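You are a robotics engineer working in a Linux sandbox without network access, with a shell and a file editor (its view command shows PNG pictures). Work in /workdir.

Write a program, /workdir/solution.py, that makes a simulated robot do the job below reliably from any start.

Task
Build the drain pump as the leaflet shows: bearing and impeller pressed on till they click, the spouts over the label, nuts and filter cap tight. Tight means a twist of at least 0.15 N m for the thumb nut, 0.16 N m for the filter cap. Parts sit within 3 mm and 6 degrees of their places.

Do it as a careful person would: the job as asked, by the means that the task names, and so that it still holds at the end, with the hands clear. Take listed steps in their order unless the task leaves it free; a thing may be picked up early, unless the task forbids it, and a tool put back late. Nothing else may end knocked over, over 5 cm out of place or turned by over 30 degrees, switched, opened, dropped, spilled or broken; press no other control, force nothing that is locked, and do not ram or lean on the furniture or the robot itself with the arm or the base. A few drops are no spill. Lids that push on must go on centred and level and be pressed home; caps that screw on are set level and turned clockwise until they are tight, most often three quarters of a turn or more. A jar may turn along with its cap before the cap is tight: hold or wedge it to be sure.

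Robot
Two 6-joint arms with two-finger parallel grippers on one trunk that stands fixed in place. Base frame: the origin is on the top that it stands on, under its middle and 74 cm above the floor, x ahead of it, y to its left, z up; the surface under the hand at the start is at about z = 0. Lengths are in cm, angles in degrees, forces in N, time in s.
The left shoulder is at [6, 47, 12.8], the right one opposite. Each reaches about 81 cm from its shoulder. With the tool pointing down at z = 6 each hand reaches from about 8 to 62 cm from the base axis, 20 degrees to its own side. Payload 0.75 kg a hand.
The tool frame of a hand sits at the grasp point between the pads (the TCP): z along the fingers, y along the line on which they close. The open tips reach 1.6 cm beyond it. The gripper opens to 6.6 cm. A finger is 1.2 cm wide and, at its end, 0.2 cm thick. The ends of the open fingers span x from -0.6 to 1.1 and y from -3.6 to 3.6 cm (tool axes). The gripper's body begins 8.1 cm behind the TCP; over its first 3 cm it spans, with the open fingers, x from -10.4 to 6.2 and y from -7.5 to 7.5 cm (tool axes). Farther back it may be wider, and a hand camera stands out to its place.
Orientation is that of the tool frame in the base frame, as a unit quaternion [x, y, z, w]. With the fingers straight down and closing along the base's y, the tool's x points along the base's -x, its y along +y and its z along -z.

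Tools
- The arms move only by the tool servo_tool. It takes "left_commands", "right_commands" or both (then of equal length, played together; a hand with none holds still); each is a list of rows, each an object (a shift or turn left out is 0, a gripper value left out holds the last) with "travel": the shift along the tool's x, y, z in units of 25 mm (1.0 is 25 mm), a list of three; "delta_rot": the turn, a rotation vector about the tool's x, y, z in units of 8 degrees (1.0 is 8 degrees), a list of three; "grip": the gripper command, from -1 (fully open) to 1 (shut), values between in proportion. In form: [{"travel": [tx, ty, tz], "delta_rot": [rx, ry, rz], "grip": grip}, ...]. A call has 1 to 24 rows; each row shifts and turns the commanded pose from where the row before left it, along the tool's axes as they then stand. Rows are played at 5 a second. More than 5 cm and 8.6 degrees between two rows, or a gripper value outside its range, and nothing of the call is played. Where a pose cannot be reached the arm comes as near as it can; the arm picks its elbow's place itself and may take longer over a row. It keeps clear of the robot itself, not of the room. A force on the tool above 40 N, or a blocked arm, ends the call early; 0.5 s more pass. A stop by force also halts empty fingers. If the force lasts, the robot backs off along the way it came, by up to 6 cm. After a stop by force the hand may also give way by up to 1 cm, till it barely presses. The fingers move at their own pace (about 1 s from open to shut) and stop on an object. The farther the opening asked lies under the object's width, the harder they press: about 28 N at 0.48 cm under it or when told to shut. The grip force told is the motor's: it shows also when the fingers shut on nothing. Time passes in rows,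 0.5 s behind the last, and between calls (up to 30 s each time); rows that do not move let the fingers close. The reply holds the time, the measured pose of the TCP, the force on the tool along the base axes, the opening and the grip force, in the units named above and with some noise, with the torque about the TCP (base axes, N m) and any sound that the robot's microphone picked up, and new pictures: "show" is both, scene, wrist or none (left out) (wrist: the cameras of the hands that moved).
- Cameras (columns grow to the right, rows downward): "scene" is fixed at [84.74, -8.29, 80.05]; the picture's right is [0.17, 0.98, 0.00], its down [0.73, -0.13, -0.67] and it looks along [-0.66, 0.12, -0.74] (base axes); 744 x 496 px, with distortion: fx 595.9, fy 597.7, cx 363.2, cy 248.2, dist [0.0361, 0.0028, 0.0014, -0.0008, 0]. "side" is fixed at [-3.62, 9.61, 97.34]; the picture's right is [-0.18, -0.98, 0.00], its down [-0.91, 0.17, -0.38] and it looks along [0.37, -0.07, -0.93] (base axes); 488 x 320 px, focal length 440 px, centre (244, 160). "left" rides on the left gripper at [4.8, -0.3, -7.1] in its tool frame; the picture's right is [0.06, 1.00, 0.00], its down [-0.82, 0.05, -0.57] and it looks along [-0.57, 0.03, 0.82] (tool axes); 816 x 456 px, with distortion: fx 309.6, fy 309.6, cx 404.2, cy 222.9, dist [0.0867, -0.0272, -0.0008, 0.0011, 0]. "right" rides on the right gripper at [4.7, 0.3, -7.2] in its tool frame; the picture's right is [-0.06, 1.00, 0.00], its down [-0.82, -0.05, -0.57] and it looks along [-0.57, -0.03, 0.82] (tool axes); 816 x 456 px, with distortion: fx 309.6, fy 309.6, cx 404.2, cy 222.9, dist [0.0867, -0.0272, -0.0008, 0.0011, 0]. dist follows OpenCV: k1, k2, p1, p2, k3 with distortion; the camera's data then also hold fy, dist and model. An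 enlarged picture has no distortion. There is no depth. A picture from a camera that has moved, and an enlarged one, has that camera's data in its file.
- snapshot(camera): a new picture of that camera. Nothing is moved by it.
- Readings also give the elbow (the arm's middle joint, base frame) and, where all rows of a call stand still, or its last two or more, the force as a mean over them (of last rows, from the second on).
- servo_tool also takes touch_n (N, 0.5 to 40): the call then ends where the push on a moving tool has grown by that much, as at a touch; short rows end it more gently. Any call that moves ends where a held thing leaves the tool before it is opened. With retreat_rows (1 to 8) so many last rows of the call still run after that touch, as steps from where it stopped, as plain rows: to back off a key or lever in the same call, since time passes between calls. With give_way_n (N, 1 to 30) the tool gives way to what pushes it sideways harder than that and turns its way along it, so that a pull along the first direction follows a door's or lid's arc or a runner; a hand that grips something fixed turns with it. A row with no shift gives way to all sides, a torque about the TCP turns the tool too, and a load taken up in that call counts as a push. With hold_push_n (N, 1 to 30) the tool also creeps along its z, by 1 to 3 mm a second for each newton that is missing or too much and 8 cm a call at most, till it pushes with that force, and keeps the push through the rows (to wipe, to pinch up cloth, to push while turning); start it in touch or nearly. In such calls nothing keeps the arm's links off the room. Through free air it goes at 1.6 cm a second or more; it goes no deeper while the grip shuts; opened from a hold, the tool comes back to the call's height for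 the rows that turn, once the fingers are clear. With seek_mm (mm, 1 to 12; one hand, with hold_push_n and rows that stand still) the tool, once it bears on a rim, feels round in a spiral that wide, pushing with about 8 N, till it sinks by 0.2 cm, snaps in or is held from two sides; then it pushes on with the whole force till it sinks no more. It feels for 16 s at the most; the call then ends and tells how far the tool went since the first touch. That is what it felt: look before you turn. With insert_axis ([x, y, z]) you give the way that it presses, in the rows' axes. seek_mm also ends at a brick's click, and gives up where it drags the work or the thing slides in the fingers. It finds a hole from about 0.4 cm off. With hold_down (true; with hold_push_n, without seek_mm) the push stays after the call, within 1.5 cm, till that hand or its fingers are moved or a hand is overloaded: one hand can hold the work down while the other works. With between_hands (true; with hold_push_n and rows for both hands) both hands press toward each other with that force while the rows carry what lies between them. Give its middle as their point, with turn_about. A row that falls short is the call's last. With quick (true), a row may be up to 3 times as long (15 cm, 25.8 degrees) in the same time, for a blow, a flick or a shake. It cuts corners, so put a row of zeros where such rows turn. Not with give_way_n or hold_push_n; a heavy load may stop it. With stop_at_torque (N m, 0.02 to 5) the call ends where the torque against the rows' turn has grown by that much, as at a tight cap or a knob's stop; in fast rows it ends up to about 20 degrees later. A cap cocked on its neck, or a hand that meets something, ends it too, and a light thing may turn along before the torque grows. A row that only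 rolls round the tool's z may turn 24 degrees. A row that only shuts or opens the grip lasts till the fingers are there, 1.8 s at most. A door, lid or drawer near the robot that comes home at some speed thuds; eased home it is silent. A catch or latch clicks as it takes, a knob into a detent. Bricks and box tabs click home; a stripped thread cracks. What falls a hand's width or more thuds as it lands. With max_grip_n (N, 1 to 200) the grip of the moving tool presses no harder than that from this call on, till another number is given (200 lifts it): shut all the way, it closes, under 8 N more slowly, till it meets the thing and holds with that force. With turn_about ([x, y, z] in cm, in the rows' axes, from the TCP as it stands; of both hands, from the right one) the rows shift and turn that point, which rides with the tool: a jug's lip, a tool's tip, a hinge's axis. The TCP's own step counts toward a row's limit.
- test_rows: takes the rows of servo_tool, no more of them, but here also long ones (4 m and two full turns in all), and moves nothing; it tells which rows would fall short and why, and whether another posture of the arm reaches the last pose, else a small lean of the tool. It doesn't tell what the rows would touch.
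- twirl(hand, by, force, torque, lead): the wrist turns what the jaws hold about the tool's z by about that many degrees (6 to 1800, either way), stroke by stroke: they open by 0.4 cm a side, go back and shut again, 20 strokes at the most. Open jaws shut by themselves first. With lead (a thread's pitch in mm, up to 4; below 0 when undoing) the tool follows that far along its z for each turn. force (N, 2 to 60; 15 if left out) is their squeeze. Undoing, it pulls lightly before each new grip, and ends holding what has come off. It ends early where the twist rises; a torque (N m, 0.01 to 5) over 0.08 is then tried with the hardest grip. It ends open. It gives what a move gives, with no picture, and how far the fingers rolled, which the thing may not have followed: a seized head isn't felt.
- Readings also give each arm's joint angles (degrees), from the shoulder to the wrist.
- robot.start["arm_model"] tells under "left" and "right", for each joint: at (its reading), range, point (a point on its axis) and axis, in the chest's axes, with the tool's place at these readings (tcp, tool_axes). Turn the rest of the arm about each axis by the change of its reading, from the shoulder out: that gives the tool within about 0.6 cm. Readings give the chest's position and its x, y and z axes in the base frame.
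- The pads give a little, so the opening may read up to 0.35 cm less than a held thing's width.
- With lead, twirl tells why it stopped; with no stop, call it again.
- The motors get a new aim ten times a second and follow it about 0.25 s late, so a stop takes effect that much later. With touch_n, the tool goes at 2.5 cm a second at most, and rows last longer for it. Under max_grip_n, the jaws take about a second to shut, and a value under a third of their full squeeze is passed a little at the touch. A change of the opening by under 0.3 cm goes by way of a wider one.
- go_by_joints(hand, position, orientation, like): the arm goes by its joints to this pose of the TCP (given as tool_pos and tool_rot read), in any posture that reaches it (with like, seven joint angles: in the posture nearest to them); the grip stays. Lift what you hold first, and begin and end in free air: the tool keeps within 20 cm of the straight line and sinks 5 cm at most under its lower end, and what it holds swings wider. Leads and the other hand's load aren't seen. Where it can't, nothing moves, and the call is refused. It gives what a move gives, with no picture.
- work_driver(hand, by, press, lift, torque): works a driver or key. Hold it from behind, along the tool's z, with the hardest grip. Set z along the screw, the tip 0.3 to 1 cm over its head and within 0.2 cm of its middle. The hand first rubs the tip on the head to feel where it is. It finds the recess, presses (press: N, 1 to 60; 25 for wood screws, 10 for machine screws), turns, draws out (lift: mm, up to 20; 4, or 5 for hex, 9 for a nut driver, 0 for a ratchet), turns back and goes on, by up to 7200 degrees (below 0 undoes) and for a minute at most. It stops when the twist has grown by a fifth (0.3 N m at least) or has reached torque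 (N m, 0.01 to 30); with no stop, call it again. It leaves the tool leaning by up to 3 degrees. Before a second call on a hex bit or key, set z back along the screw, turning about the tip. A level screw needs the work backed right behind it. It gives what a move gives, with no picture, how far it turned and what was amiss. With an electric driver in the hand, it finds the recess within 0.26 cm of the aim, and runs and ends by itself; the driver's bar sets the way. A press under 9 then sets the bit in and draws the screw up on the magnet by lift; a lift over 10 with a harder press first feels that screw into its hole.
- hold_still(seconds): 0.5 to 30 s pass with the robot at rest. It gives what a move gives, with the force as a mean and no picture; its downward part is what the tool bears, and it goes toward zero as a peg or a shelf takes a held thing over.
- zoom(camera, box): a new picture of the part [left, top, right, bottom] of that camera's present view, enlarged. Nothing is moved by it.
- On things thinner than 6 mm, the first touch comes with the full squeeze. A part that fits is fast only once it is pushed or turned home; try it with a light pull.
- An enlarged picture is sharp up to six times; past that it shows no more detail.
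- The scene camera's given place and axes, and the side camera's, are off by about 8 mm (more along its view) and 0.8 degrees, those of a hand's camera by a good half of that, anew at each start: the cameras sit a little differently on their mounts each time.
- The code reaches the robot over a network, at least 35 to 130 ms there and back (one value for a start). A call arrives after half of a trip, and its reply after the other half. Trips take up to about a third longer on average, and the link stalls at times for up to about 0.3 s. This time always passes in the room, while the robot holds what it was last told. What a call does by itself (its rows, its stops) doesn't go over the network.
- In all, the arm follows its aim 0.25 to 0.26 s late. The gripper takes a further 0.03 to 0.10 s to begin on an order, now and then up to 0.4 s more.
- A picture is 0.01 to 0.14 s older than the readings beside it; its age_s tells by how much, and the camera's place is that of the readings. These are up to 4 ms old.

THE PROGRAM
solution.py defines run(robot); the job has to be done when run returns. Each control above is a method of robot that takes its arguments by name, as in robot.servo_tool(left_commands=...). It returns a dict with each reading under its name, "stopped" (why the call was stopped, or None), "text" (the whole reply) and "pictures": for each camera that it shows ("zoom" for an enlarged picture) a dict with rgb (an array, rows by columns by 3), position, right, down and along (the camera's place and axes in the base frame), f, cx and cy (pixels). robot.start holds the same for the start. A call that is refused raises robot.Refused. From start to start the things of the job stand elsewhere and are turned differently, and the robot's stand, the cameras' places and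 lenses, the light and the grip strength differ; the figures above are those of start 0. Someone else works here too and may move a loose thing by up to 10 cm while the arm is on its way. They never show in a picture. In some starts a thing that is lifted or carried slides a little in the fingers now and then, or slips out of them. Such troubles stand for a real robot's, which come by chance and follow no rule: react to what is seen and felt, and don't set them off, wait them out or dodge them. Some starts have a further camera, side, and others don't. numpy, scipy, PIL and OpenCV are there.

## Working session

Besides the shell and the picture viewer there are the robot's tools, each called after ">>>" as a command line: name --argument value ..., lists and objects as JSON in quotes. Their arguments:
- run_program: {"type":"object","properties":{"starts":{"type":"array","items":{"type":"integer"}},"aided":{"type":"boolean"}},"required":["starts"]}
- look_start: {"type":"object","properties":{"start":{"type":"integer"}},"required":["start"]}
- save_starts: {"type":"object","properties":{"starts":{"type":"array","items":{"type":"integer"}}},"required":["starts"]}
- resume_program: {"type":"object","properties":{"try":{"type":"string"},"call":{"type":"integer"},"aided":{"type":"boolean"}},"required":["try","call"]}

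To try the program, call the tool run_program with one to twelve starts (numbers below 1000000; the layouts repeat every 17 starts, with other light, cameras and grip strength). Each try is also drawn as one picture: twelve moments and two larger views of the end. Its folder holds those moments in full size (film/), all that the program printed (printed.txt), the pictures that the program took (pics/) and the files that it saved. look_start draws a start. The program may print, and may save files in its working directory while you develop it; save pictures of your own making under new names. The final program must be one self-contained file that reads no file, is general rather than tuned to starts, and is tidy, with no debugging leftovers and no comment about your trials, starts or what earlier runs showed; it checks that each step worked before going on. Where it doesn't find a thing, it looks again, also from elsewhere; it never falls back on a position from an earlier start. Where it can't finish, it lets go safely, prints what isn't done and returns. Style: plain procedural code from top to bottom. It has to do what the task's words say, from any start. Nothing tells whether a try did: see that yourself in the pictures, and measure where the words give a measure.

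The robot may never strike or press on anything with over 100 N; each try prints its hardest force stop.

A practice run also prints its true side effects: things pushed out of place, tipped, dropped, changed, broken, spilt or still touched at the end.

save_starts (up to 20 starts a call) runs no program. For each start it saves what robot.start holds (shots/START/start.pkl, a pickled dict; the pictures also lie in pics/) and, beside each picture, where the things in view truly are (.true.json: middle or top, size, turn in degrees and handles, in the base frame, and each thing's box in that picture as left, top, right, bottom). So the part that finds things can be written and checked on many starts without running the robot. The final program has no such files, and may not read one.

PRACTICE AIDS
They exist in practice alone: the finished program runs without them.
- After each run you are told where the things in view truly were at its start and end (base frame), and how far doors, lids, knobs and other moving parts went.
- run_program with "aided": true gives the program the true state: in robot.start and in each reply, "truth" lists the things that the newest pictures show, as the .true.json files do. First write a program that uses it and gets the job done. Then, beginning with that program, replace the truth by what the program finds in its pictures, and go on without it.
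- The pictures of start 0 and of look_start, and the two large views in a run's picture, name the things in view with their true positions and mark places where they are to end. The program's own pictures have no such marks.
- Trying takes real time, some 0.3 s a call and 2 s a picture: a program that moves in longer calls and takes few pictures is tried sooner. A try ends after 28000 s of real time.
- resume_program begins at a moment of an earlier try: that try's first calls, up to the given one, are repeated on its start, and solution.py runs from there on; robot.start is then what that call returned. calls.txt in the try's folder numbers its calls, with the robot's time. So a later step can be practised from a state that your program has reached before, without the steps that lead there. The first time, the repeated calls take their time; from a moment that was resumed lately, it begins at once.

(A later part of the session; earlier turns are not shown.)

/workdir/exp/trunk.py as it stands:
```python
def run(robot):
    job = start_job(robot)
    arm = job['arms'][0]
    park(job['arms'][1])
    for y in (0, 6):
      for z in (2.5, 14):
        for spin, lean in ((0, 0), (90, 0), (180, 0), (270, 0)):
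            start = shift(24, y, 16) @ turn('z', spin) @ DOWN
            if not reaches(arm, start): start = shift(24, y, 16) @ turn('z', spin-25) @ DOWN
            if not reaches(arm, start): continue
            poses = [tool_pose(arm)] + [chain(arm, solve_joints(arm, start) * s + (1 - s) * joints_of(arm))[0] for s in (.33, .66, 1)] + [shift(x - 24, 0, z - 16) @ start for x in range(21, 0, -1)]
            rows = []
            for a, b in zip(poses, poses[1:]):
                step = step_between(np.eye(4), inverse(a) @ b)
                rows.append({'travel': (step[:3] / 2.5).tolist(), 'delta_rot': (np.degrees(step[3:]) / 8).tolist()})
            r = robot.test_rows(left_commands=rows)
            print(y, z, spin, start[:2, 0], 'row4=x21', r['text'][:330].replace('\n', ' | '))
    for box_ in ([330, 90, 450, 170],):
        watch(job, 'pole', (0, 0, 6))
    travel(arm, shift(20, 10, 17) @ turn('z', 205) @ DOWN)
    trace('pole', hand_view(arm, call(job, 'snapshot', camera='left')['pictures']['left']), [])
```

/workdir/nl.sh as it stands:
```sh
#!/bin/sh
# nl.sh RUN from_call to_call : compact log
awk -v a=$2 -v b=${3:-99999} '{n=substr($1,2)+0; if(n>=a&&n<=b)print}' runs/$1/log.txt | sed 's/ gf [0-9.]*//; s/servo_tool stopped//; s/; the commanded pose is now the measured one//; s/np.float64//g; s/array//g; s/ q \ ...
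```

```bash
cd /workdir && sed 's/left hand would fall short: row [0-9, ]*//; s/; no clear.*//; s/row4=x21//' runs/021_start13/printed.txt; S=0.9 C=2 python tv.py 021_start13 1 2
```

```text
0 2.5 0 [-1.  0.]  (row 18: the arm would meet the robot's body; short by 0.5 cm and 0.0 degrees
0 2.5 90 [-0. -1.]  (row 16: the arm would meet the robot's body; short by 0.9 cm and 0.0 degrees
0 2.5 180 [ 1. -0.]  (row 14: the arm would meet the robot's body; short by 0.7 cm and 0.0 degrees
0 2.5 270 [0. 1.]  (row 16: the arm would meet the robot's body; short by 0.9 cm and 0.0 degrees
0 14 0 [-1.  0.]  (row 22: the arm would meet the robot's body; short by 0.8 cm and 0.0 degrees
0 14 90 [-0. -1.]  (row 17: joint 6 at its end (1 is at the shoulder); short by 1.3 cm and 1.0 degrees
0 14 180 [ 1. -0.]  (row 18: the arm would meet the robot's body; short by 1.0 cm and 0.0 degrees
0 14 270 [0. 1.]  (row 21: the arm would meet the robot's body; short by 1.3 cm and 0.0 degrees
6 2.5 0 [-1.  0.]  (row 19: the arm would meet the robot's body; short by 0.7 cm and 0.0 degrees
6 2.5 90 [-0. -1.]  (row 17: joint 6 at its end (1 is at the shoulder); short by 1.0 cm and 0.0 degrees
6 2.5 180 [ 1. -0.]  (row 19: the arm would meet the robot's body; short by 0.5 cm and 0.0 degrees
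6 2.5 270 [0. 1.]  (row 18: the arm would meet the robot's body; short by 0.9 cm and 0.0 degrees
6 14 0 [-1.  0.]  (row 24: the arm would meet the robot's body; short by 0.5 cm and 0.0 degrees
6 14 90 [-0. -1.]  (row 17: joint 6 at its end (1 is at the shoulder); short by 1.2 cm and 0.0 degrees; another posture of the arm reaches the last pose)
6 14 180 [ 1. -0.]  (row 24: the arm would meet the robot's body; short by 0.4 cm and 0.0 degrees
6 14 270 [0. 1.]  every row is in reach
```

View /workdir/pics/m.png

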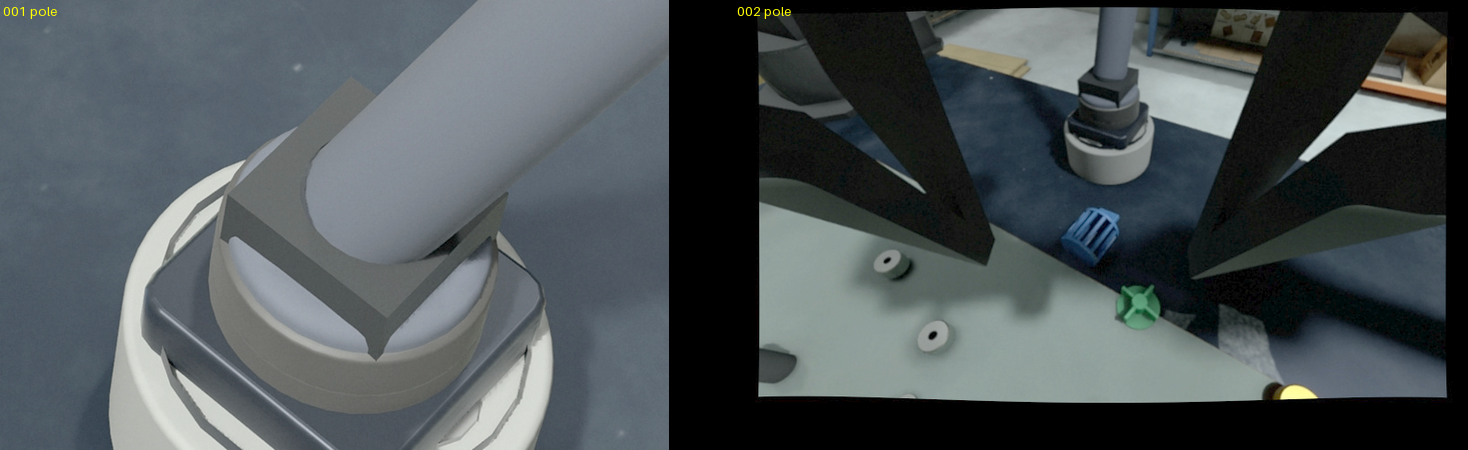

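```bash
cd /workdir && cp -r src src_020 && grep -ho "gf [0-9.]*" runs/020_start0/log.txt >/dev/null; for s in 0 2 3 6 7 8 9 12 14 16; do echo -n "$s: "; grep "step" runs/020_start$s/log.txt | grep -o "\(left\|right\).* gf [0-9.]*" | awk '{s[$1]+=$NF;n[$1]++}END{for(k in s)printf "%s %.1f ",k,s[k]/n[k]; print ""}'; done; W=150 ./nl.sh 020_start6 156 198 | sed 's/ F \[.*//'
```

```text
0: left 28.0 right 27.9 
2: left 33.0 right 32.8 
3: left 27.0 right 26.9 
6: left 32.9 right 32.8 
7: left 28.9 right 28.9 
8: right 24.0 
9: left 30.8 right 31.1 
12: right 26.9 
14: left 33.1 right 33.0 
16: left 22.0 right 22.0 
[156 183s] #098 housing s=0.84 n=485 [ 22.39 -25. 0.85] tilt 0.2 d [-0.06 -0.04 -0.05 -0.08 0.18 0.04]
[156 183s] SITE [23. 0.] 135.00 39 []
[156 183s] RELOCATE motor left 0.50 lean 0.00 tool tilt 0.06
[159 191s] #099 motor s=0.71 n=828 [38.5 1.55 0.96] tilt 0.2 d [-0.06 0.02 0.06 0.19 -0.03 0.03]
[161 194s] down [38.53 1.55 5.66] left [38.48 1.57 5.66] axis [-0.06 0.07] gap 6.56
[162 195s] shut left [38.57 1.61 5.66] axis [-0.1 0.23] gap 5.32
[164 196s] #100 held motor s=0.63 n=738 [38.28 1.84 3.15] tilt 0.8 d [-0.01 -0.01 0.06 -0.24 0.03 0.02]
[166 199s] #101 held motor s=0.53 n=741 [23.28 -0.13 3.23] tilt 0.7 d [-0. 0.01 -0.01 0.06 0.01 0.02]
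[167 202s] set down left [22.94 0.12 1.06] axis [-0.17 0.24] gap 5.32
[170 205s] #102 motor s=0.67 n=845 [22.9 0.17 0.94] tilt 0.3 d [-0.04 0.05 0.04 0.27 0.08 -0.02]
[170 205s] SITE [23. 0.] 135.00 39 []
[170 205s] RELOCATE motor left 0.50 lean 0.00 tool tilt 0.06
[172 208s] #103 motor s=0.71 n=667 [22.82 0.04 0.94] tilt 0.2 d [-0.1 -0.1 0.03 0.03 0.13 -0.09]
[174 211s] down [22.85 0.03 5.67] left [22.88 0.06 5.49] axis [ 0.18 -0.17] gap 6.59
[175 213s] shut left [23. 0.09 5.5 ] axis [ 0.26 -0.24] gap 5.32
[177 214s] #104 held motor s=0.61 n=497 [22.78 0.4 2.53] tilt 1.4 d [ 0.03 -0.05 0.02 -0.41 -0.23 0.33]
[179 216s] #105 held motor s=0.61 n=499 [22.76 -0.17 3.37] tilt 0.3 d [ 0. -0. -0. 0. 0.01 -0.01]
[181 219s] set down left [22.95 -0.03 0.99] axis [0.19 0.25] gap 5.32
[184 222s] #106 motor s=0.71 n=624 [22.88 -0.08 0.9 ] tilt 0.2 d [-0.07 -0.05 0. 0.1 0.13 0.1 ]
[184 222s] SITE [23. 0.] 135.00 39 []
[184 222s] RELOCATE motor left 0.50 lean 0.00 tool tilt 0.04
[186 224s] #107 motor s=0.71 n=649 [22.88 -0.1 0.91] tilt 0.1 d [-0. -0.01 0.01 0.06 0.04 0.02]
[188 227s] down [22.89 -0.1 5.65] left [22.83 -0.02 5.63] axis [ 0.1 -0.4] gap 6.59
[189 229s] shut left [22.86 -0.02 5.56] axis [ 0.11 -0.57] gap 5.32
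[191 230s] #108 held motor s=0.61 n=494 [22.61 0.38 2.44] tilt 1.5 d [ 0.02 -0.01 0.04 -0.5 -0.29 0.22]
[193 232s] #109 held motor s=0.62 n=493 [22.94 -0.16 3.54] tilt 0.5 d [0. 0. 0. 0.06 0.01 0.07]
[195 235s] set down left [23.05 -0.06 0.94] axis [-0.04 0.11] gap 5.32
[198 239s] #110 motor s=0.71 n=631 [22.99 -0.1 0.9 ] tilt 0.1 d [-0.06 -0.04 0. 0.07 0.08 -0.1 ]
[198 239s] CHECKPOINT rotor real 523 cpu 63
[198 239s] FIT rotor left
```

```bash
cd /workdir && wc -l src/*.py && cat src/a_head.py src/b_geom.py src/c_models.py
```

```text
   88 src/a_head.py
  112 src/b_geom.py
   94 src/c_models.py
  205 src/d_fit.py
  185 src/e_arm.py
  250 src/f_see.py
   82 src/g_room.py
  128 src/h_find.py
  184 src/i_hand.py
  248 src/j_fit.py
   95 src/k_main.py
   66 src/trace.py
 1737 total
"""Builds the drain pump: rotor, bearing, impeller, seal ring, housing, thumb nuts, filter and cap.

Every part is located by fitting a 3-D model of its edges to the pictures. Lengths are in cm, angles in degrees;
a pose is a 4 x 4 matrix.
"""
import cv2
import numpy as np
from scipy.ndimage import gaussian_filter1d
from scipy.spatial import ConvexHull
from scipy.spatial.transform import Rotation

UP = np.array([0.0, 0.0, 1.0])


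# ---------------------------------------------------------------- poses

def shift(x=0.0, y=0.0, z=0.0):
    pose = np.eye(4)
    pose[:3, 3] = x, y, z
    return pose


def turn(axis, degrees):
    i, j = {'x': (1, 2), 'y': (2, 0), 'z': (0, 1)}[axis]
    pose = np.eye(4)
    pose[i, i] = pose[j, j] = np.cos(np.radians(degrees))
    pose[j, i] = np.sin(np.radians(degrees))
    pose[i, j] = -pose[j, i]
    return pose


def unit(vector):
    return np.asarray(vector, float) / (np.linalg.norm(vector, axis=-1, keepdims=True) + 1e-12)


def inverse(pose):
    result = np.eye(4)
    result[:3, :3] = pose[:3, :3].T
    result[:3, 3] = -pose[:3, :3].T @ pose[:3, 3]
    return result


def apply(pose, points):
    return np.asarray(points, float) @ pose[:3, :3].T + pose[:3, 3]


def nudged(pose, step):
    """The pose shifted by step[:3] and turned about its own origin by the rotation vector step[3:] (radians)."""
    result = pose.copy()
    result[:3, :3] = Rotation.from_rotvec(step[3:]).as_matrix() @ pose[:3, :3]
    result[:3, 3] += step[:3]
    return result


def step_between(start, end):
    return np.r_[end[:3, 3] - start[:3, 3], Rotation.from_matrix(end[:3, :3] @ start[:3, :3].T).as_rotvec()]


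def cross_matrix(v):
    return np.array([[0, -v[2], v[1]], [v[2], 0, -v[0]], [-v[1], v[0], 0.0]])


def wrapped(angle, period=360.0):
    return (angle + period / 2) % period - period / 2


def angle_between(a, b):
    return np.degrees(np.arctan2(np.linalg.norm(np.cross(a, b)), np.dot(a, b)))


def heading(vector):
    return np.degrees(np.arctan2(vector[1], vector[0]))


def tilt(pose):
    return angle_between(pose[:3, 2], UP)


def swung(pose, old, new):
    """The pose turned about its origin by the least rotation that takes the direction old to new."""
    return nudged(pose, np.r_[0, 0, 0, unit(np.cross(old, new)) * np.radians(angle_between(old, new))])


def spread(across, height, lean, spin):
    """Covariance of a pose from its standard deviations in cm and degrees."""
    return np.diag(np.r_[across, across, height, np.radians([lean, lean, spin])] ** 2)


# ---------------------------------------------------------------- solids and their visible edges

def lathe(profile, place=np.eye(4), smooth=()):
    """A turned solid; the profile runs through (radius, height) with the material on its left."""
    return {'profile': np.array(profile, float), 'place': place, 'smooth': smooth}


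def block(corners, place=np.eye(4), drawn=True):
    """The convex solid spanned by the corners, with its planes and its sharp edges."""
    points = apply(place, corners)
    hull = ConvexHull(points)
    edges = []
    for face, neighbours in enumerate(hull.neighbors):
        for other in neighbours:
            if drawn and other > face and hull.equations[face, :3] @ hull.equations[other, :3] < 0.85:
                edges.append(sorted(set(hull.simplices[face]) & set(hull.simplices[other])))
    return {'planes': np.unique(hull.equations.round(6), axis=0), 'edges': [points[edge] for edge in sorted(edges)],
            'corners': points}


def box(xs, ys, zs, place=np.eye(4), drawn=True):
    return block([(x, y, z) for x in xs for y in ys for z in zs], place, drawn)


def fractions(length, spacing, least=1):
    count = max(least, int(round(length / spacing)))
    return (np.arange(count) + 0.5) / count


def make_model(solids, spacing):
    """Collects the solids and samples points and tangents along their sharp edges."""
    points, tangents = [np.zeros((0, 3))], [np.zeros((0, 3))]
    for solid in solids:
        for a, b in solid.get('edges', ()):
            along = fractions(np.linalg.norm(b - a), spacing)[:, None]
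            points.append(a + along * (b - a))
            tangents.append(np.tile(unit(b - a), (len(along), 1)))
        for index, (radius, height) in enumerate(solid.get('profile', ())):
            closing = index > 0 and np.allclose(solid['profile'][0], (radius, height))
            if radius > 0 and index not in solid['smooth'] and not closing:
                angle = 2 * np.pi * fractions(2 * np.pi * radius, spacing, 12)
                cos, sin, zero = np.cos(angle), np.sin(angle), np.zeros(len(angle))
                points.append(apply(solid['place'], np.c_[radius * cos, radius * sin, zero + height]))
                tangents.append(np.c_[-sin, cos, zero] @ solid['place'][:3, :3].T)
    return {'solids': solids, 'spacing': spacing, 'points': np.vstack(points), 'tangents': np.vstack(tangents)}


def hides(model, eye, points):
    """Which of the points (in the model's frame) the model hides from the eye."""
    hidden = np.zeros(len(points), bool)
    reach = np.linalg.norm(eye - points, axis=1, keepdims=True)
    rays = (eye - points) / reach
    with np.errstate(divide='ignore', invalid='ignore'):
        for solid in model['solids']:
            if 'planes' in solid:
                normals, offsets = solid['planes'][:, :3], solid['planes'][:, 3]
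                rate = rays @ normals.T + 1e-12
                crossing = -(points @ normals.T + offsets + 0.004) / rate
                enter = np.where(rate < 0, crossing, 0).max(axis=1, initial=0)
                hidden |= enter < np.minimum(np.where(rate > 0, crossing, np.inf).min(axis=1), reach[:, 0])
            if 'profile' not in solid:
                continue
            p, d = apply(inverse(solid['place']), points), rays @ solid['place'][:3, :3]
            (r0, z0), (dr, dz) = solid['profile'][:-1].T, np.diff(solid['profile'], axis=0).T
            flat = np.abs(dz) < 1e-6
            slope = dr / np.where(flat, 1, dz)
            radius, growth = r0 + slope * (p[:, 2:] - z0), slope * d[:, 2:]
            a = d[:, :1] ** 2 + d[:, 1:2] ** 2 - growth ** 2
            b = p[:, :1] * d[:, :1] + p[:, 1:2] * d[:, 1:2] - radius * growth
            root = np.sqrt(b * b - a * (p[:, :1] ** 2 + p[:, 1:2] ** 2 - radius ** 2))
            for sign in (-1, 1):
                t = np.where(flat, (z0 - p[:, 2:]) / d[:, 2:], (-b + sign * root) / a)
                r = np.hypot(p[:, :1] + t * d[:, :1], p[:, 1:2] + t * d[:, 1:2])
                along = np.where(flat, (r - r0) / dr, (p[:, 2:] + t * d[:, 2:] - z0) / dz)
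                hidden |= ((t > 0.02) & (t < reach) & (along >= 0) & (along <= 1)).any(axis=1)
    return hidden


def outlines(model, eye):
    """Points and tangents where the turned surfaces curve out of sight."""
    points, tangents = [np.zeros((0, 3))], [np.zeros((0, 3))]
    for solid in model['solids']:
        if 'profile' not in solid:
            continue
        x, y, z = apply(inverse(solid['place']), eye)
        for (r0, z0), (r1, z1) in zip(solid['profile'][:-1], solid['profile'][1:]):
            if z1 - z0 < 0.15 or max(r0, r1) == 0:
                continue
            cosine = (r0 + (r1 - r0) / (z1 - z0) * (z - z0)) / max(np.hypot(x, y), 1e-6)
            for sign in (-1, 1) if abs(cosine) < 0.95 else ():
                angle = np.arctan2(y, x) + sign * np.arccos(cosine)
                a, b = apply(solid['place'], [(r * np.cos(angle), r * np.sin(angle), h) for r, h in ((r0, z0), (r1, z1))])
                along = fractions(z1 - z0, model['spacing'])[:, None]
                points.append(a + along * (b - a))
                tangents.append(np.tile(unit(b - a), (len(along), 1)))
    return np.vstack(points), np.vstack(tangents)


def visible_edges(model, pose, view, screens=(), margin=3):
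    """The model's edge points and tangents (its own frame) that the view shows past the screening (model, pose) pairs."""
    eye = apply(inverse(pose), view['pose'][:3, 3])
    points, tangents = (np.vstack(pair) for pair in zip((model['points'], model['tangents']), outlines(model, eye)))
    keep = np.abs((unit(eye - points) * tangents).sum(axis=1)) < 0.97
    if margin is not None:
        keep &= in_view(view, apply(pose, points), margin)
    points, tangents = points[keep], tangents[keep]
    for screen, place in [(model, pose), *screens]:
        keep = ~hides(screen, apply(inverse(place), view['pose'][:3, 3]), apply(inverse(place) @ pose, points))
        points, tangents = points[keep], tangents[keep]
    return points, tangents


# ---------------------------------------------------------------- the parts of the kit

POST_CIRCLE = 5.6
POSTS = [turn('z', angle) @ shift(y=POST_CIRCLE) for angle in (0, 120, 240)]


def motor_solids():
    """The origin lies under the bore; the label faces -y."""
    corners = [(5.8, 6.2), (-5.8, 6.2), (-5.8, -4.0), (5.8, -4.0)]
    plate = [(x + 0.78 * np.cos(a), y + 0.78 * np.sin(a), z) for k, (x, y) in enumerate(corners)
             for a in np.radians(90 * k + np.arange(0, 91, 22.5)) for z in (0.03, 0.28)]
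    solids = [block(plate),
              lathe([(0, 4.0), (3.7, 4.0), (3.7, 4.59), (2.7, 4.59), (2.7, 5.28), (2.58, 5.4), (2.39, 5.4), (2.39, 4.59),
                     (1.065, 4.59), (1.065, 0.4), (0, 0.4)], smooth=(9,)),
              box((-2.2, 2.2), (-2, 2), (0.3, 3.9), drawn=False),
              box((-3.1, 3.1), (-4.0, -1.2), (0.3, 3.4), drawn=False),
              box((-2.44, 2.44), (-4.78, -4.03), (0.3, 2.84))]
    for post in POSTS:
        solids.append(lathe([(0.59, 0.3), (0.59, 7.63), (0.293, 7.63), (0.293, 9.2), (0.193, 9.3), (0, 9.3)], post, (3,)))
        solids.append(box((-0.385, 0.385), (-2.0, -0.4), (4.02, 4.585), post))
    return solids


def housing_solids(place):
    """The spouts face -y."""
    solids = [lathe([(0, 0.06), (3.5, 0.06), (3.5, 3.33), (3.3, 3.5), (2.5, 3.5), (2.5, 7.59), (1.98, 7.59), (1.98, 3.5),
                     (1.25, 3.5), (1.25, 0.5), (0, 0.5)], place, (3, 7, 9))]
    for post in (place @ post for post in POSTS):
        solids.append(lathe([(0.354, 3.1), (1.005, 3.1), (1.005, 3.47), (0.354, 3.47), (0.354, 3.1)], post))
        solids.append(box((-0.79, 0.79), (-2.5, -0.6), (3.105, 3.465), post))
        solids.append(box((-0.76, 0.76), (-2.5, -0.6), (3.05, 3.52), post, drawn=False))
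    for height, radius, end in ((5.1, 1.4, 6.2), (1.8, 1.0, 6.77)):
        solids.append(lathe([(radius, 2.2), (radius, end - 0.62), (radius + 0.12, end - 0.6), (radius, end),
                             (radius - 0.21, end), (radius - 0.21, 2.2)], place @ shift(z=height) @ turn('x', 90),
                            (0, 1, 5)))
    return solids


MODELS = {
    'motor': make_model(motor_solids(), 0.25),
    'rotor': make_model([lathe([(0, 0.03), (0.945, 0.03), (0.945, 3.55), (0.298, 3.56), (0.298, 6.12), (0.208, 6.2),
                                (0, 6.2)], smooth=(4,))], 0.1),
    'bearing': make_model([lathe([(0.33, 0), (1.0, 0), (1.0, 0.36), (1.395, 0.36), (1.395, 1.12), (1.315, 1.2),
                                  (0.33, 1.2), (0.33, 0)])], 0.08),
    'impeller': make_model([lathe([(0, 0.03), (1.7, 0.03), (1.7, 0.285), (0.6, 0.285), (0.6, 1.57), (0, 1.57)])]
                           + [box((0.4, 1.695), (-0.113, 0.113), (0.285, 1.51), turn('z', a)) for a in (0, 90, 180, 270)], 0.1),
    'ring': make_model([lathe([(2.755, 0.07), (3.1, 0.07), (3.1, 0.43), (2.755, 0.43), (2.755, 0.07)])], 0.2),
    'housing': make_model(housing_solids(shift()), 0.2),
    'nut': make_model([lathe([(0.33, 0), (0.7, 0), (0.7, 0.4), (1.1, 0.4), (1.1, 1.52), (1.02, 1.6), (0.33, 1.6),
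                              (0.33, 0)])], 0.07),
    'filter': make_model([lathe([(0, 0), (1.7, 0), (1.905, 0.21), (0, 0.21)]), lathe([(1.75, 3.5), (1.75, 0.2)], smooth=(0, 1)),
                          {'edges': [apply(turn('z', angle), [(1.885, y, 0.35), (1.885, y, 3.5)])
                                     for angle in range(0, 360, 30) for y in (-0.145, 0.145)]},
                          lathe([(0, 3.5), (1.905, 3.5), (1.905, 3.76), (1.85, 3.81), (0, 3.81)], smooth=(3,)),
                          box((-1.075, 1.075), (-0.233, 0.233), (3.81, 5.18))], 0.14),
    'cap': make_model([lathe([(0, 0.05), (2.895, 0.05), (2.895, 2.68), (2.775, 2.8), (0, 2.8)]),
                       box((-2.115, 2.115), (-0.385, 0.385), (2.8, 3.88))], 0.15),
    'collar': make_model([lathe([(0.99, 0), (1.405, 0), (1.405, 0.7), (0.99, 0.7), (0.99, 0)])], 0.1),
}
HOUSED_MOTOR = make_model(motor_solids() + housing_solids(shift(z=4.56)), 0.25)
SYMMETRY = {'motor': 360, 'rotor': 0, 'bearing': 0, 'impeller': 90, 'ring': 0, 'housing': 360, 'nut': 0, 'filter': 180,
            'cap': 180, 'collar': 0}
# The ranges of log(red / green) and log(blue / green); parts that aren't listed are grey.
GREY = ((-0.5, 0.25), (-0.4, 0.3))
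COLOURS = {'bearing': ((-0.15, 0.7), (-3.0, -0.5)), 'impeller': ((-2.5, -0.4), (-1.5, -0.1)), 'ring': ((0.15, 2.2), (-0.8, 0.2)),
           'filter': ((-1.8, -0.25), (0.2, 1.2)), 'collar': ((0.0, 0.45), (-0.85, -0.18))}
TIP = np.array([0.3, 0.0, 1.6])


def finger_corners(gap, side, length):
    """A finger's near and far, inner and outer corners at a length behind its tip, in the tool frame."""
    return [(x, side * (gap / 2 + y), TIP[2] - length) for x in (TIP[0] + 0.515 + 0.19 * length, TIP[0] - 0.515 - 0.355 * length)
            for y in (0.097 * length, 0.08 + 0.47 * length)]


def finger_outline(gap):
    """The finger edges that stand out against the board in the hand's own camera."""
    edges = []
    for side in (-1, 1):
        tip, back = np.array(finger_corners(gap, side, 0)), np.array(finger_corners(gap, side, 3))
        edges += [(tip[0], tip[2]), (tip[1], back[1]), (tip[2], back[2])]
    return make_model([{'edges': edges}], 0.1)


def finger_screen(gap):
    """What the fingers hide from the hand's own camera."""
    solids = []
    for side in (-1, 1):
        solids.append(block(finger_corners(gap - 0.08, side, -0.06) + finger_corners(gap, side, 7.5), shift(x=0.03), False))
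        solids.append(block([(x, side * (gap / 2 + y), z) for x, z in ((1.5, -2.0), (2.6, -3.6), (2.6, -7.5), (-2, -7.5))
                             for y in (0.5, 5)], drawn=False))
    return make_model(solids, 1)
```

```bash
cd /workdir && cat src/d_fit.py src/e_arm.py
```

```text
# ---------------------------------------------------------------- fitting models to pictures

def camera_pose(picture):
    pose = shift(*picture['position'])
    pose[:3, :3] = Rotation.from_matrix(np.c_[picture['right'], picture['down'], picture['along']]).as_matrix()
    return pose


def make_lens(picture):
    """A camera's data."""
    return {'pose': camera_pose(picture), 'f': float(picture['f']), 'centre': np.array([picture['cx'], picture['cy']]) - 0.5,
            'size': np.array(np.shape(picture['rgb'])[1::-1]),
            'bulge': np.zeros(5) if picture.get('dist') is None else np.asarray(picture['dist'], float)}


def make_view(picture):
    """An undistorted picture with its camera's data and the level of its grain."""
    image, lens = np.asarray(picture['rgb'], np.float32), make_lens(picture)
    if lens['bulge'].any():
        matrix = np.array([[lens['f'], 0, lens['centre'][0]], [0, lens['f'], lens['centre'][1]], [0, 0, 1]])
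        image = cv2.undistort(image, matrix, lens['bulge'])
    soft = cv2.GaussianBlur(image, (0, 0), 1.0)
    grain = np.percentile(np.linalg.norm(soft[:, 2:] - soft[:, :-2], axis=2)[::3, ::3], 50) / 2
    return lens | {'image': image, 'grain': max(grain, 0.3), 'fields': {}, 'screens': []}


def project(view, points):
    local = apply(inverse(view['pose']), points)
    return view['centre'] + view['f'] * local[..., :2] / np.maximum(local[..., 2:], 0.1)


def in_view(view, points, margin=0):
    pixels = project(view, points)
    return ((pixels >= margin) & (pixels <= view['size'] - 1 - margin)).all(axis=-1)


def sight_line(view, pixel):
    return view['pose'][:3, :3] @ unit(np.r_[(np.asarray(pixel) - view['centre']) / view['f'], 1])


def at_height(view, pixel, height):
    eye, ray = view['pose'][:3, 3], sight_line(view, pixel)
    return eye + ray * (height - eye[2]) / min(ray[2], -1e-3)


def edge_pixels(view, pose, points, tangents):
    """Pixels and unit normals of edge points."""
    pixels = project(view, apply(pose, points))
    along = unit(project(view, apply(pose, points + 0.01 * tangents)) - pixels)
    return pixels, np.c_[-along[:, 1], along[:, 0]]


def sample(image, pixels):
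    pixels = pixels.astype(np.float32)
    return cv2.remap(image, pixels[..., 0], pixels[..., 1], cv2.INTER_LINEAR, borderMode=cv2.BORDER_REPLICATE)


def edges_across(view, pixels, normals, reach):
    """Offsets along the normals and weights of the clearest edges within reach of each pixel."""
    offsets = np.arange(-reach - 3, reach + 4)
    line = pixels[:, None] + offsets[None, :, None] * normals[:, None]
    side = np.c_[normals[:, 1], -normals[:, 0]][:, None]
    strips = [sample(view['image'], line + k * side) for k in (-3, -1.5, 0, 1.5, 3)]
    across = np.linalg.norm(gaussian_filter1d(sum(strips) / 5, 1.0, axis=1, order=1), axis=2)
    along = np.linalg.norm(gaussian_filter1d((strips[3] + strips[4] - strips[0] - strips[1]) / 9, 1.0, axis=1), axis=2)
    left, mid, right = across[:, 2:-4], across[:, 3:-3], across[:, 4:-2]
    clear = np.maximum(mid - 1.5 * along[:, 3:-3] - 0.6 * view['grain'], 0) * ((mid > left) & (mid >= right))
    best = np.argsort(-clear, axis=1)[:, :5]
    left, mid, right, clear = (np.take_along_axis(v, best, axis=1) for v in (left, mid, right, clear))
    places = best - reach + np.clip(0.5 * (left - right) / np.minimum(left - 2 * mid + right, -1e-6), -0.5, 0.5)
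    return places, clear / (clear + 1.2 * view['grain'])


def edge_jacobian(view, pose, points, normals):
    """How far each edge point moves along its normal (pixels) for a step of the pose."""
    world = apply(pose, points)
    local = apply(inverse(view['pose']), world)
    slope = np.c_[normals, -(normals * local[:, :2]).sum(axis=1) / local[:, 2]] * view['f'] / local[:, 2:]
    slope = slope @ view['pose'][:3, :3].T
    return np.c_[slope, np.cross(world - pose[:3, 3], slope)]


def refine(model, pose, prior, covariance, view, screens=(), reaches=(12, 6, 3)):
    """Pulls the model's edges onto those of the picture; gives the pose, its information matrix and the share matched."""
    stiffness = np.linalg.inv(covariance)
    fit = {'pose': pose, 'information': np.zeros((6, 6)), 'score': 0.0, 'count': 0}
    for reach in reaches:
        points, tangents = visible_edges(model, pose, view, [*view['screens'], *screens])
        if len(points) < 12:
            return fit
        pixels, normals = edge_pixels(view, pose, points, tangents)
        places, weights = edges_across(view, pixels, normals, reach)
        jacobian = edge_jacobian(view, pose, points, normals)
        away, step = step_between(prior, pose), np.zeros(6)
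        for sigma in np.geomspace(reach / 2.2, max(reach / 8, 0.7), 12):
            misses = places - (jacobian @ step)[:, None]
            pull = weights * np.exp(-0.5 * (misses / sigma) ** 2)
            total = pull.sum(axis=1)
            trust = total / (total + 0.15) * min(1.0, 60 / len(points)) / sigma ** 2
            information = jacobian.T @ (jacobian * trust[:, None])
            wanted = (pull * places).sum(axis=1) / (total + 1e-9)
            step = np.linalg.solve(information + stiffness, jacobian.T @ (trust * wanted) - stiffness @ away)
        pose = nudged(pose, step)
        matched = (weights * np.exp(-0.5 * ((places - (jacobian @ step)[:, None]) / 1.2) ** 2)).max(axis=1)
        fit = {'pose': pose, 'information': information, 'score': matched.mean(), 'count': len(points)}
    return fit


def edge_field(view, scale):
    """Edge directions (as doubled angles) of the reduced picture, each with a strength between 0 and 1."""
    if scale not in view['fields']:
        image = cv2.resize(view['image'], None, fx=1 / scale, fy=1 / scale, interpolation=cv2.INTER_AREA)
        image = cv2.GaussianBlur(image, (0, 0), 0.8)
        gx, gy = (cv2.Scharr(image, cv2.CV_32F, *order) / 32 for order in ((1, 0), (0, 1)))
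        power = (gx * gx + gy * gy).sum(axis=2)
        floor = (2.2 * view['grain'] / scale ** 0.5) ** 2 + (0.025 * image.mean(axis=2)) ** 2
        weight = 1 / (power + floor + 0.5 * cv2.GaussianBlur(power, (0, 0), 2.5))
        view['fields'][scale] = np.dstack([(gx * gx - gy * gy).sum(axis=2) * weight,
                                           2 * (gx * gy).sum(axis=2) * weight]).astype(np.float32)
    return view['fields'][scale]


def direction_maps(view, scale):
    """For each of twelve directions, how well the edge at each pixel of the reduced picture agrees with it."""
    if ('maps', scale) not in view['fields']:
        field = edge_field(view, scale)
        strength = np.linalg.norm(field, axis=2)
        maps = []
        for angle in np.arange(12) * np.pi / 6:
            agreement = np.maximum(field @ np.float32([np.cos(angle), np.sin(angle)]), 0) / (strength + 1e-6)
            maps.append(cv2.GaussianBlur(strength * (agreement ** 4 - 0.15), (0, 0), 0.7))
        view['fields']['maps', scale] = np.stack(maps)
    return view['fields']['maps', scale]


def slide_scores(view, pixels, normals, scale, low, high):
    """How well the edge points match when slid by each offset from low to high (pixels of the reduced picture)."""
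    maps = direction_maps(view, scale)
    cells = np.round((pixels + 0.5) / scale - 0.5).astype(int)
    bins = np.round(np.arctan2(normals[:, 1], normals[:, 0]) * 12 / np.pi).astype(int) % 12
    entries = np.unique(np.c_[cells, bins], axis=0)
    entries = entries[np.linspace(0, len(entries) - 1, min(len(entries), 300)).astype(int)]
    scores = np.zeros((high[1] - low[1] + 1, high[0] - low[0] + 1), np.float32)
    for x, y, direction in entries:
        x0, y0 = max(x + low[0], 0), max(y + low[1], 0)
        patch = maps[direction, y0:max(y + high[1] + 1, 0), x0:max(x + high[0] + 1, 0)]
        scores[y0 - y - low[1]:, x0 - x - low[0]:][:patch.shape[0], :patch.shape[1]] += patch
    return scores / max(len(entries), 1)


def peaks(scores, count, apart):
    """The best local maxima as (value, (column, row))."""
    rows, columns = np.nonzero(scores >= cv2.dilate(scores, np.ones((2 * apart + 1,) * 2, np.uint8)))
    order = np.argsort(-scores[rows, columns])[:count]
    return [(float(scores[rows[k], columns[k]]), np.array([columns[k], rows[k]])) for k in order]


def middle_of(model):
    return (model['points'].min(axis=0) + model['points'].max(axis=0)) * (0, 0, 0.5)


def matches(model, guesses, covariance, view, slack, screens=(), keep=4, least=0.0):
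    """Fits of the model from the guessed poses that match best when slid across the picture by up to slack (cm)."""
    eye, middle = view['pose'][:3, 3], middle_of(model)
    per_cm = view['f'] / np.linalg.norm(apply(guesses[0], middle) - eye)
    scale = int(np.clip(round(per_cm * np.ptp(model['points'], axis=0)[:2].mean() ** 0.5 / (32 if slack < 4 else 20)), 1, 8))
    reach = int(np.ceil(slack * per_cm / scale))
    found = []
    for guess in guesses:
        screening = [*view['screens'], *screens] if slack < 1 else screens if slack < 4 else ()
        points, tangents = visible_edges(model, guess, view, screening, -reach * scale // 2)
        if len(points) < 12:
            continue
        scores = slide_scores(view, *edge_pixels(view, guess, points, tangents), scale, (-reach, -reach), (reach, reach))
        found += [(value, guess, (cell - reach) * scale) for value, cell in peaks(scores, 3, 3) if value > least]
    fits = []
    for value, guess, offset in sorted(found, key=lambda entry: -entry[0])[:keep]:
        centre = apply(guess, middle)
        sideways = cross_matrix(sight_line(view, project(view, centre) + offset))
        gain = covariance[:3, :3] @ sideways.T @ np.linalg.pinv(sideways @ covariance[:3, :3] @ sideways.T, 1e-6)
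        pose = shift(*gain @ sideways @ (eye - centre)) @ guess
        fits.append(refine(model, pose, pose, covariance, view, screens, (2 * scale + 4, scale + 4, 4, 3)))
    return sorted(fits, key=lambda fit: -fit['score'] * fit['count'] / (fit['count'] + 30))


def search(model, guesses, covariance, view, slack, screens=(), keep=4):
    """The best fit of the model from the guessed poses."""
    nothing = {'pose': guesses[0], 'information': np.zeros((6, 6)), 'score': 0.0, 'count': 0}
    return (matches(model, guesses, covariance, view, slack, screens, keep) + [nothing])[0]


def has_colour(kind, pose, view):
    """Whether the picture has a part's colour inside its outline."""
    eye, pixels = view['pose'][:3, 3], project(view, apply(pose, MODELS[kind]['points']))
    grid = np.stack(np.meshgrid(*np.linspace(pixels.min(axis=0), pixels.max(axis=0), 24).T), axis=2)
    far = apply(view['pose'], 200 * np.dstack([(grid - view['centre']) / view['f'], np.ones((24, 24))]).reshape(-1, 3))
    inside = hides(MODELS[kind], apply(inverse(pose), eye), apply(inverse(pose), far)) & in_view(view, far)
    for screen, place in view['screens']:
        inside &= ~hides(screen, apply(inverse(place), eye), apply(inverse(place), far))
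    if not inside.any():
        return False
    red, green, blue = np.log(np.median(sample(view['image'], grid).reshape(-1, 3)[inside], axis=0) + 4)
    return all(low < value < high for value, (low, high) in zip((red - green, blue - green), COLOURS.get(kind, GREY)))


# ---------------------------------------------------------------- the arms

UPPER_ARM, ELBOW_KINK, FOREARM, HAND_LENGTH = 30.585, 11.227, 30.0, 19.97
JOINT_LOW = np.array([-170, -98, 24, -85, 12, -166])
JOINT_HIGH = np.array([170, 66, 172, 85, 122, 166])
STICKING = np.array([0.3, 0.55, 0.33, 0.12, 0.05, 0.25])
DOWN = np.diag([-1.0, 1.0, -1.0, 1.0])


def call(job, tool, **arguments):
    """Calls a tool of the robot and keeps its readings and the sounds heard."""
    reply = getattr(job['robot'], tool)(**arguments)
    job['readings'].update({key: value for key, value in reply.items() if key != 'pictures'})
    job['heard'] += [word.strip(',;') for line in reply['text'].splitlines() if line.startswith('heard') for word in line.split()]
    return reply


def reading(arm, name):
    return arm['job']['readings'][f"{arm['name']}_{name}"]


def read_pose(arm):
    pose = shift(*reading(arm, 'tool_pos'))
    pose[:3, :3] = Rotation.from_quat(reading(arm, 'tool_rot')).as_matrix()
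    return pose


def make_arm(job, name):
    """An arm's state; 'errors' holds its six joint offsets and the six errors of its camera's mount."""
    start = job['robot'].start
    picture = start['pictures'].get(name) or call(job, 'snapshot', camera=name)['pictures'][name]
    links = start['arm_model'][name]
    arm = {'job': job, 'name': name, 'sense': np.sign(links['axis'][0][2]), 'errors': np.zeros(12), 'lag': np.zeros(6),
           'shoulder': np.add(start['chest position'], links['point'][1]), 'held': None, 'hold': None,
           'lens': make_lens(picture)}
    arm['mount'] = inverse(read_pose(arm)) @ camera_pose(picture)
    return arm


def chain(arm, joints):
    """The tool's pose at these joint angles, and a point on and the direction of each joint's axis."""
    sense = arm['sense']
    links = [('z', sense, 0, 0), ('y', 1, ELBOW_KINK, UPPER_ARM), ('y', 1, -ELBOW_KINK, FOREARM),
             ('z', sense, 0, 0), ('y', 1, 0, 0), ('z', sense, 0, HAND_LENGTH)]
    pose, axes = shift(*arm['shoulder']), []
    for (axis, sign, zero, length), angle in zip(links, joints):
        axes.append((pose[:3, 3], sign * pose[:3, 'xyz'.index(axis)]))
        pose = pose @ turn(axis, sign * angle + zero) @ shift(z=length)
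    return pose, axes


def solve_joints(arm, pose):
    """The joint angles for a pose; beyond its reach the arm is left straight."""
    wrist = pose[:3, 3] - HAND_LENGTH * pose[:3, 2] - arm['shoulder']
    bend = np.arccos(np.clip((wrist @ wrist - UPPER_ARM ** 2 - FOREARM ** 2) / (2 * UPPER_ARM * FOREARM), -1, 1))
    lean = (np.arctan2(np.hypot(*wrist[:2]), wrist[2])
            - np.arctan2(FOREARM * np.sin(bend), UPPER_ARM + FOREARM * np.cos(bend)))
    rest = (turn('z', heading(wrist)) @ turn('y', np.degrees(lean + bend)))[:3, :3].T @ pose[:3, :3]
    return np.array([arm['sense'] * heading(wrist), np.degrees(lean) - ELBOW_KINK, np.degrees(bend) + ELBOW_KINK,
                     arm['sense'] * heading(rest[:, 2]), np.degrees(np.arccos(np.clip(rest[2, 2], -1, 1))),
                     arm['sense'] * heading([-rest[2, 0], rest[2, 1]])])


def joints_of(arm):
    """The true joint angles: the readings with the calibrated offsets."""
    return solve_joints(arm, read_pose(arm)) + arm['errors'][:6]


def tool_pose(arm):
    return chain(arm, joints_of(arm))[0]


def reaches(arm, pose):
    true = solve_joints(arm, pose)
    read = true - arm['errors'][:6]
    return bool(true[2] >= JOINT_LOW[2] and np.all(read >= JOINT_LOW) and np.all(read <= JOINT_HIGH))


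def grip_for(gap):
    return float(np.clip(1 - gap / 3.3, -1, 1))


def servo(arm, rows, **options):
    return call(arm['job'], 'servo_tool', **{arm['name'] + '_commands': rows}, **options)


def play(arm, aims, gap=None, rest=0, **options):
    """Plays the steps between successive joint aims as rows; gives the last reply."""
    poses = [chain(arm, aim - arm['errors'][:6])[0] for aim in aims]
    rows = []
    for before, after in zip(poses, poses[1:]):
        step = step_between(np.eye(4), inverse(before) @ after)
        pieces = int(max(np.linalg.norm(step[:3]) / 4.9, np.degrees(np.linalg.norm(step[3:])) / 8.5)) + 1
        rows += [{'travel': (step[:3] / pieces / 2.5).tolist(), 'delta_rot': (np.degrees(step[3:]) / pieces / 8).tolist()}
                 for _ in range(pieces)]
    rows += [{} for _ in range(rest)]
    if gap is not None:
        rows[0]['grip'] = grip_for(gap)
    for first in range(0, len(rows), 24):
        reply = servo(arm, rows[first:first + 24], **options)
        if reply['stopped']:
            break
    return reply


def drive(arm, path, pressing=False, **options):
    """Moves through the joint angles, aiming past each by what the joint's friction holds back."""
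    last, lag = joints_of(arm), arm['lag']
    aims = [last + lag]
    for joints in path:
        lag = np.clip(lag + 12 * (joints - last), -STICKING, STICKING)
        aims.append(joints + lag)
        last = joints
    reply = play(arm, aims, **options)
    arm['lag'] = 0 * lag if reply['stopped'] else aims[-1] - joints_of(arm) if pressing else lag
    return reply


def path_through(arm, poses, pace, joints):
    """Joint angles along straight lines through the poses, at most pace (cm) apart and slowing toward each."""
    path = []
    for pose in poses:
        start, goal = chain(arm, joints)[0], solve_joints(arm, pose)
        swing = max(np.abs(goal - joints).max(), np.degrees(np.linalg.norm(step_between(start, pose)[3:])))
        count = int(np.ceil(max(np.linalg.norm(pose[:3, 3] - start[:3, 3]) / pace, swing / 7.5, 1)))
        for share in np.r_[np.arange(1, count), count - 0.3, count] / count:
            between = chain(arm, joints + share * (goal - joints))[0]
            between[:3, 3] = start[:3, 3] + share * (pose[:3, 3] - start[:3, 3])
            straight, rounded = solve_joints(arm, between), joints + share * (goal - joints)
            path.append(straight if reaches(arm, between) and np.abs(straight - rounded).max() < 40 else rounded)
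        joints = goal
    return path


def move(arm, *poses, pace=3.0, **options):
    return drive(arm, path_through(arm, poses, pace, joints_of(arm)), **options)


def settle(arm, pose, within=0.3, tries=3):
    """Repeats a move in free air until the soft joints have come near enough."""
    for _ in range(tries):
        miss = step_between(tool_pose(arm), pose)
        if np.linalg.norm(miss[:3]) < within and np.degrees(np.linalg.norm(miss[3:])) < 3 * within:
            return
        drive(arm, [solve_joints(arm, pose)], rest=1)


def lowered(arm, joints, point, height):
    """The joint angles after the shoulder alone has brought a point of the tool to a height."""
    joints = joints.copy()
    for _ in range(3):
        pose, axes = chain(arm, joints)
        place = apply(pose, point)
        joints[1] += np.degrees((height - place[2]) / np.cross(axes[1][1], place - axes[1][0])[2])
    return joints


def trim(arm, point, target, within, tries=4):
    """Turns waist and elbow, the finest joints, until lowering the shoulder would land a point of the tool on the target."""
    for attempt in range(tries + 1):
        joints = joints_of(arm)
        landings = [apply(chain(arm, lowered(arm, joints + change, point, target[2]))[0], point)[:2]
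                    for change in (np.zeros(6), np.eye(6)[0], np.eye(6)[2])]
        miss = target[:2] - landings[0]
        if np.linalg.norm(miss) < within * (1 + attempt / 6) or attempt == tries:
            return np.linalg.norm(miss)
        slopes = np.c_[landings[1] - landings[0], landings[2] - landings[0]]
        change = np.linalg.solve(slopes, miss)
        change[np.abs(change) * np.linalg.norm(slopes, axis=0) < 0.6 * within] = 0
        joints[[0, 2]] += np.clip(0.85 * change, -2, 2)
        drive(arm, [joints], rest=1)


def slacken(arm):
    """Aims the joints at where they stand, so that the hand doesn't creep on when it is shaken."""
    play(arm, [joints_of(arm) + arm['lag'], joints_of(arm)])
    arm['lag'] = np.zeros(6)


def set_gap(arm, gap):
    """Opens or shuts the fingers; gives the opening that they came to."""
    servo(arm, [{'grip': grip_for(gap)}], max_grip_n=200)
    return reading(arm, 'finger_gap')
```

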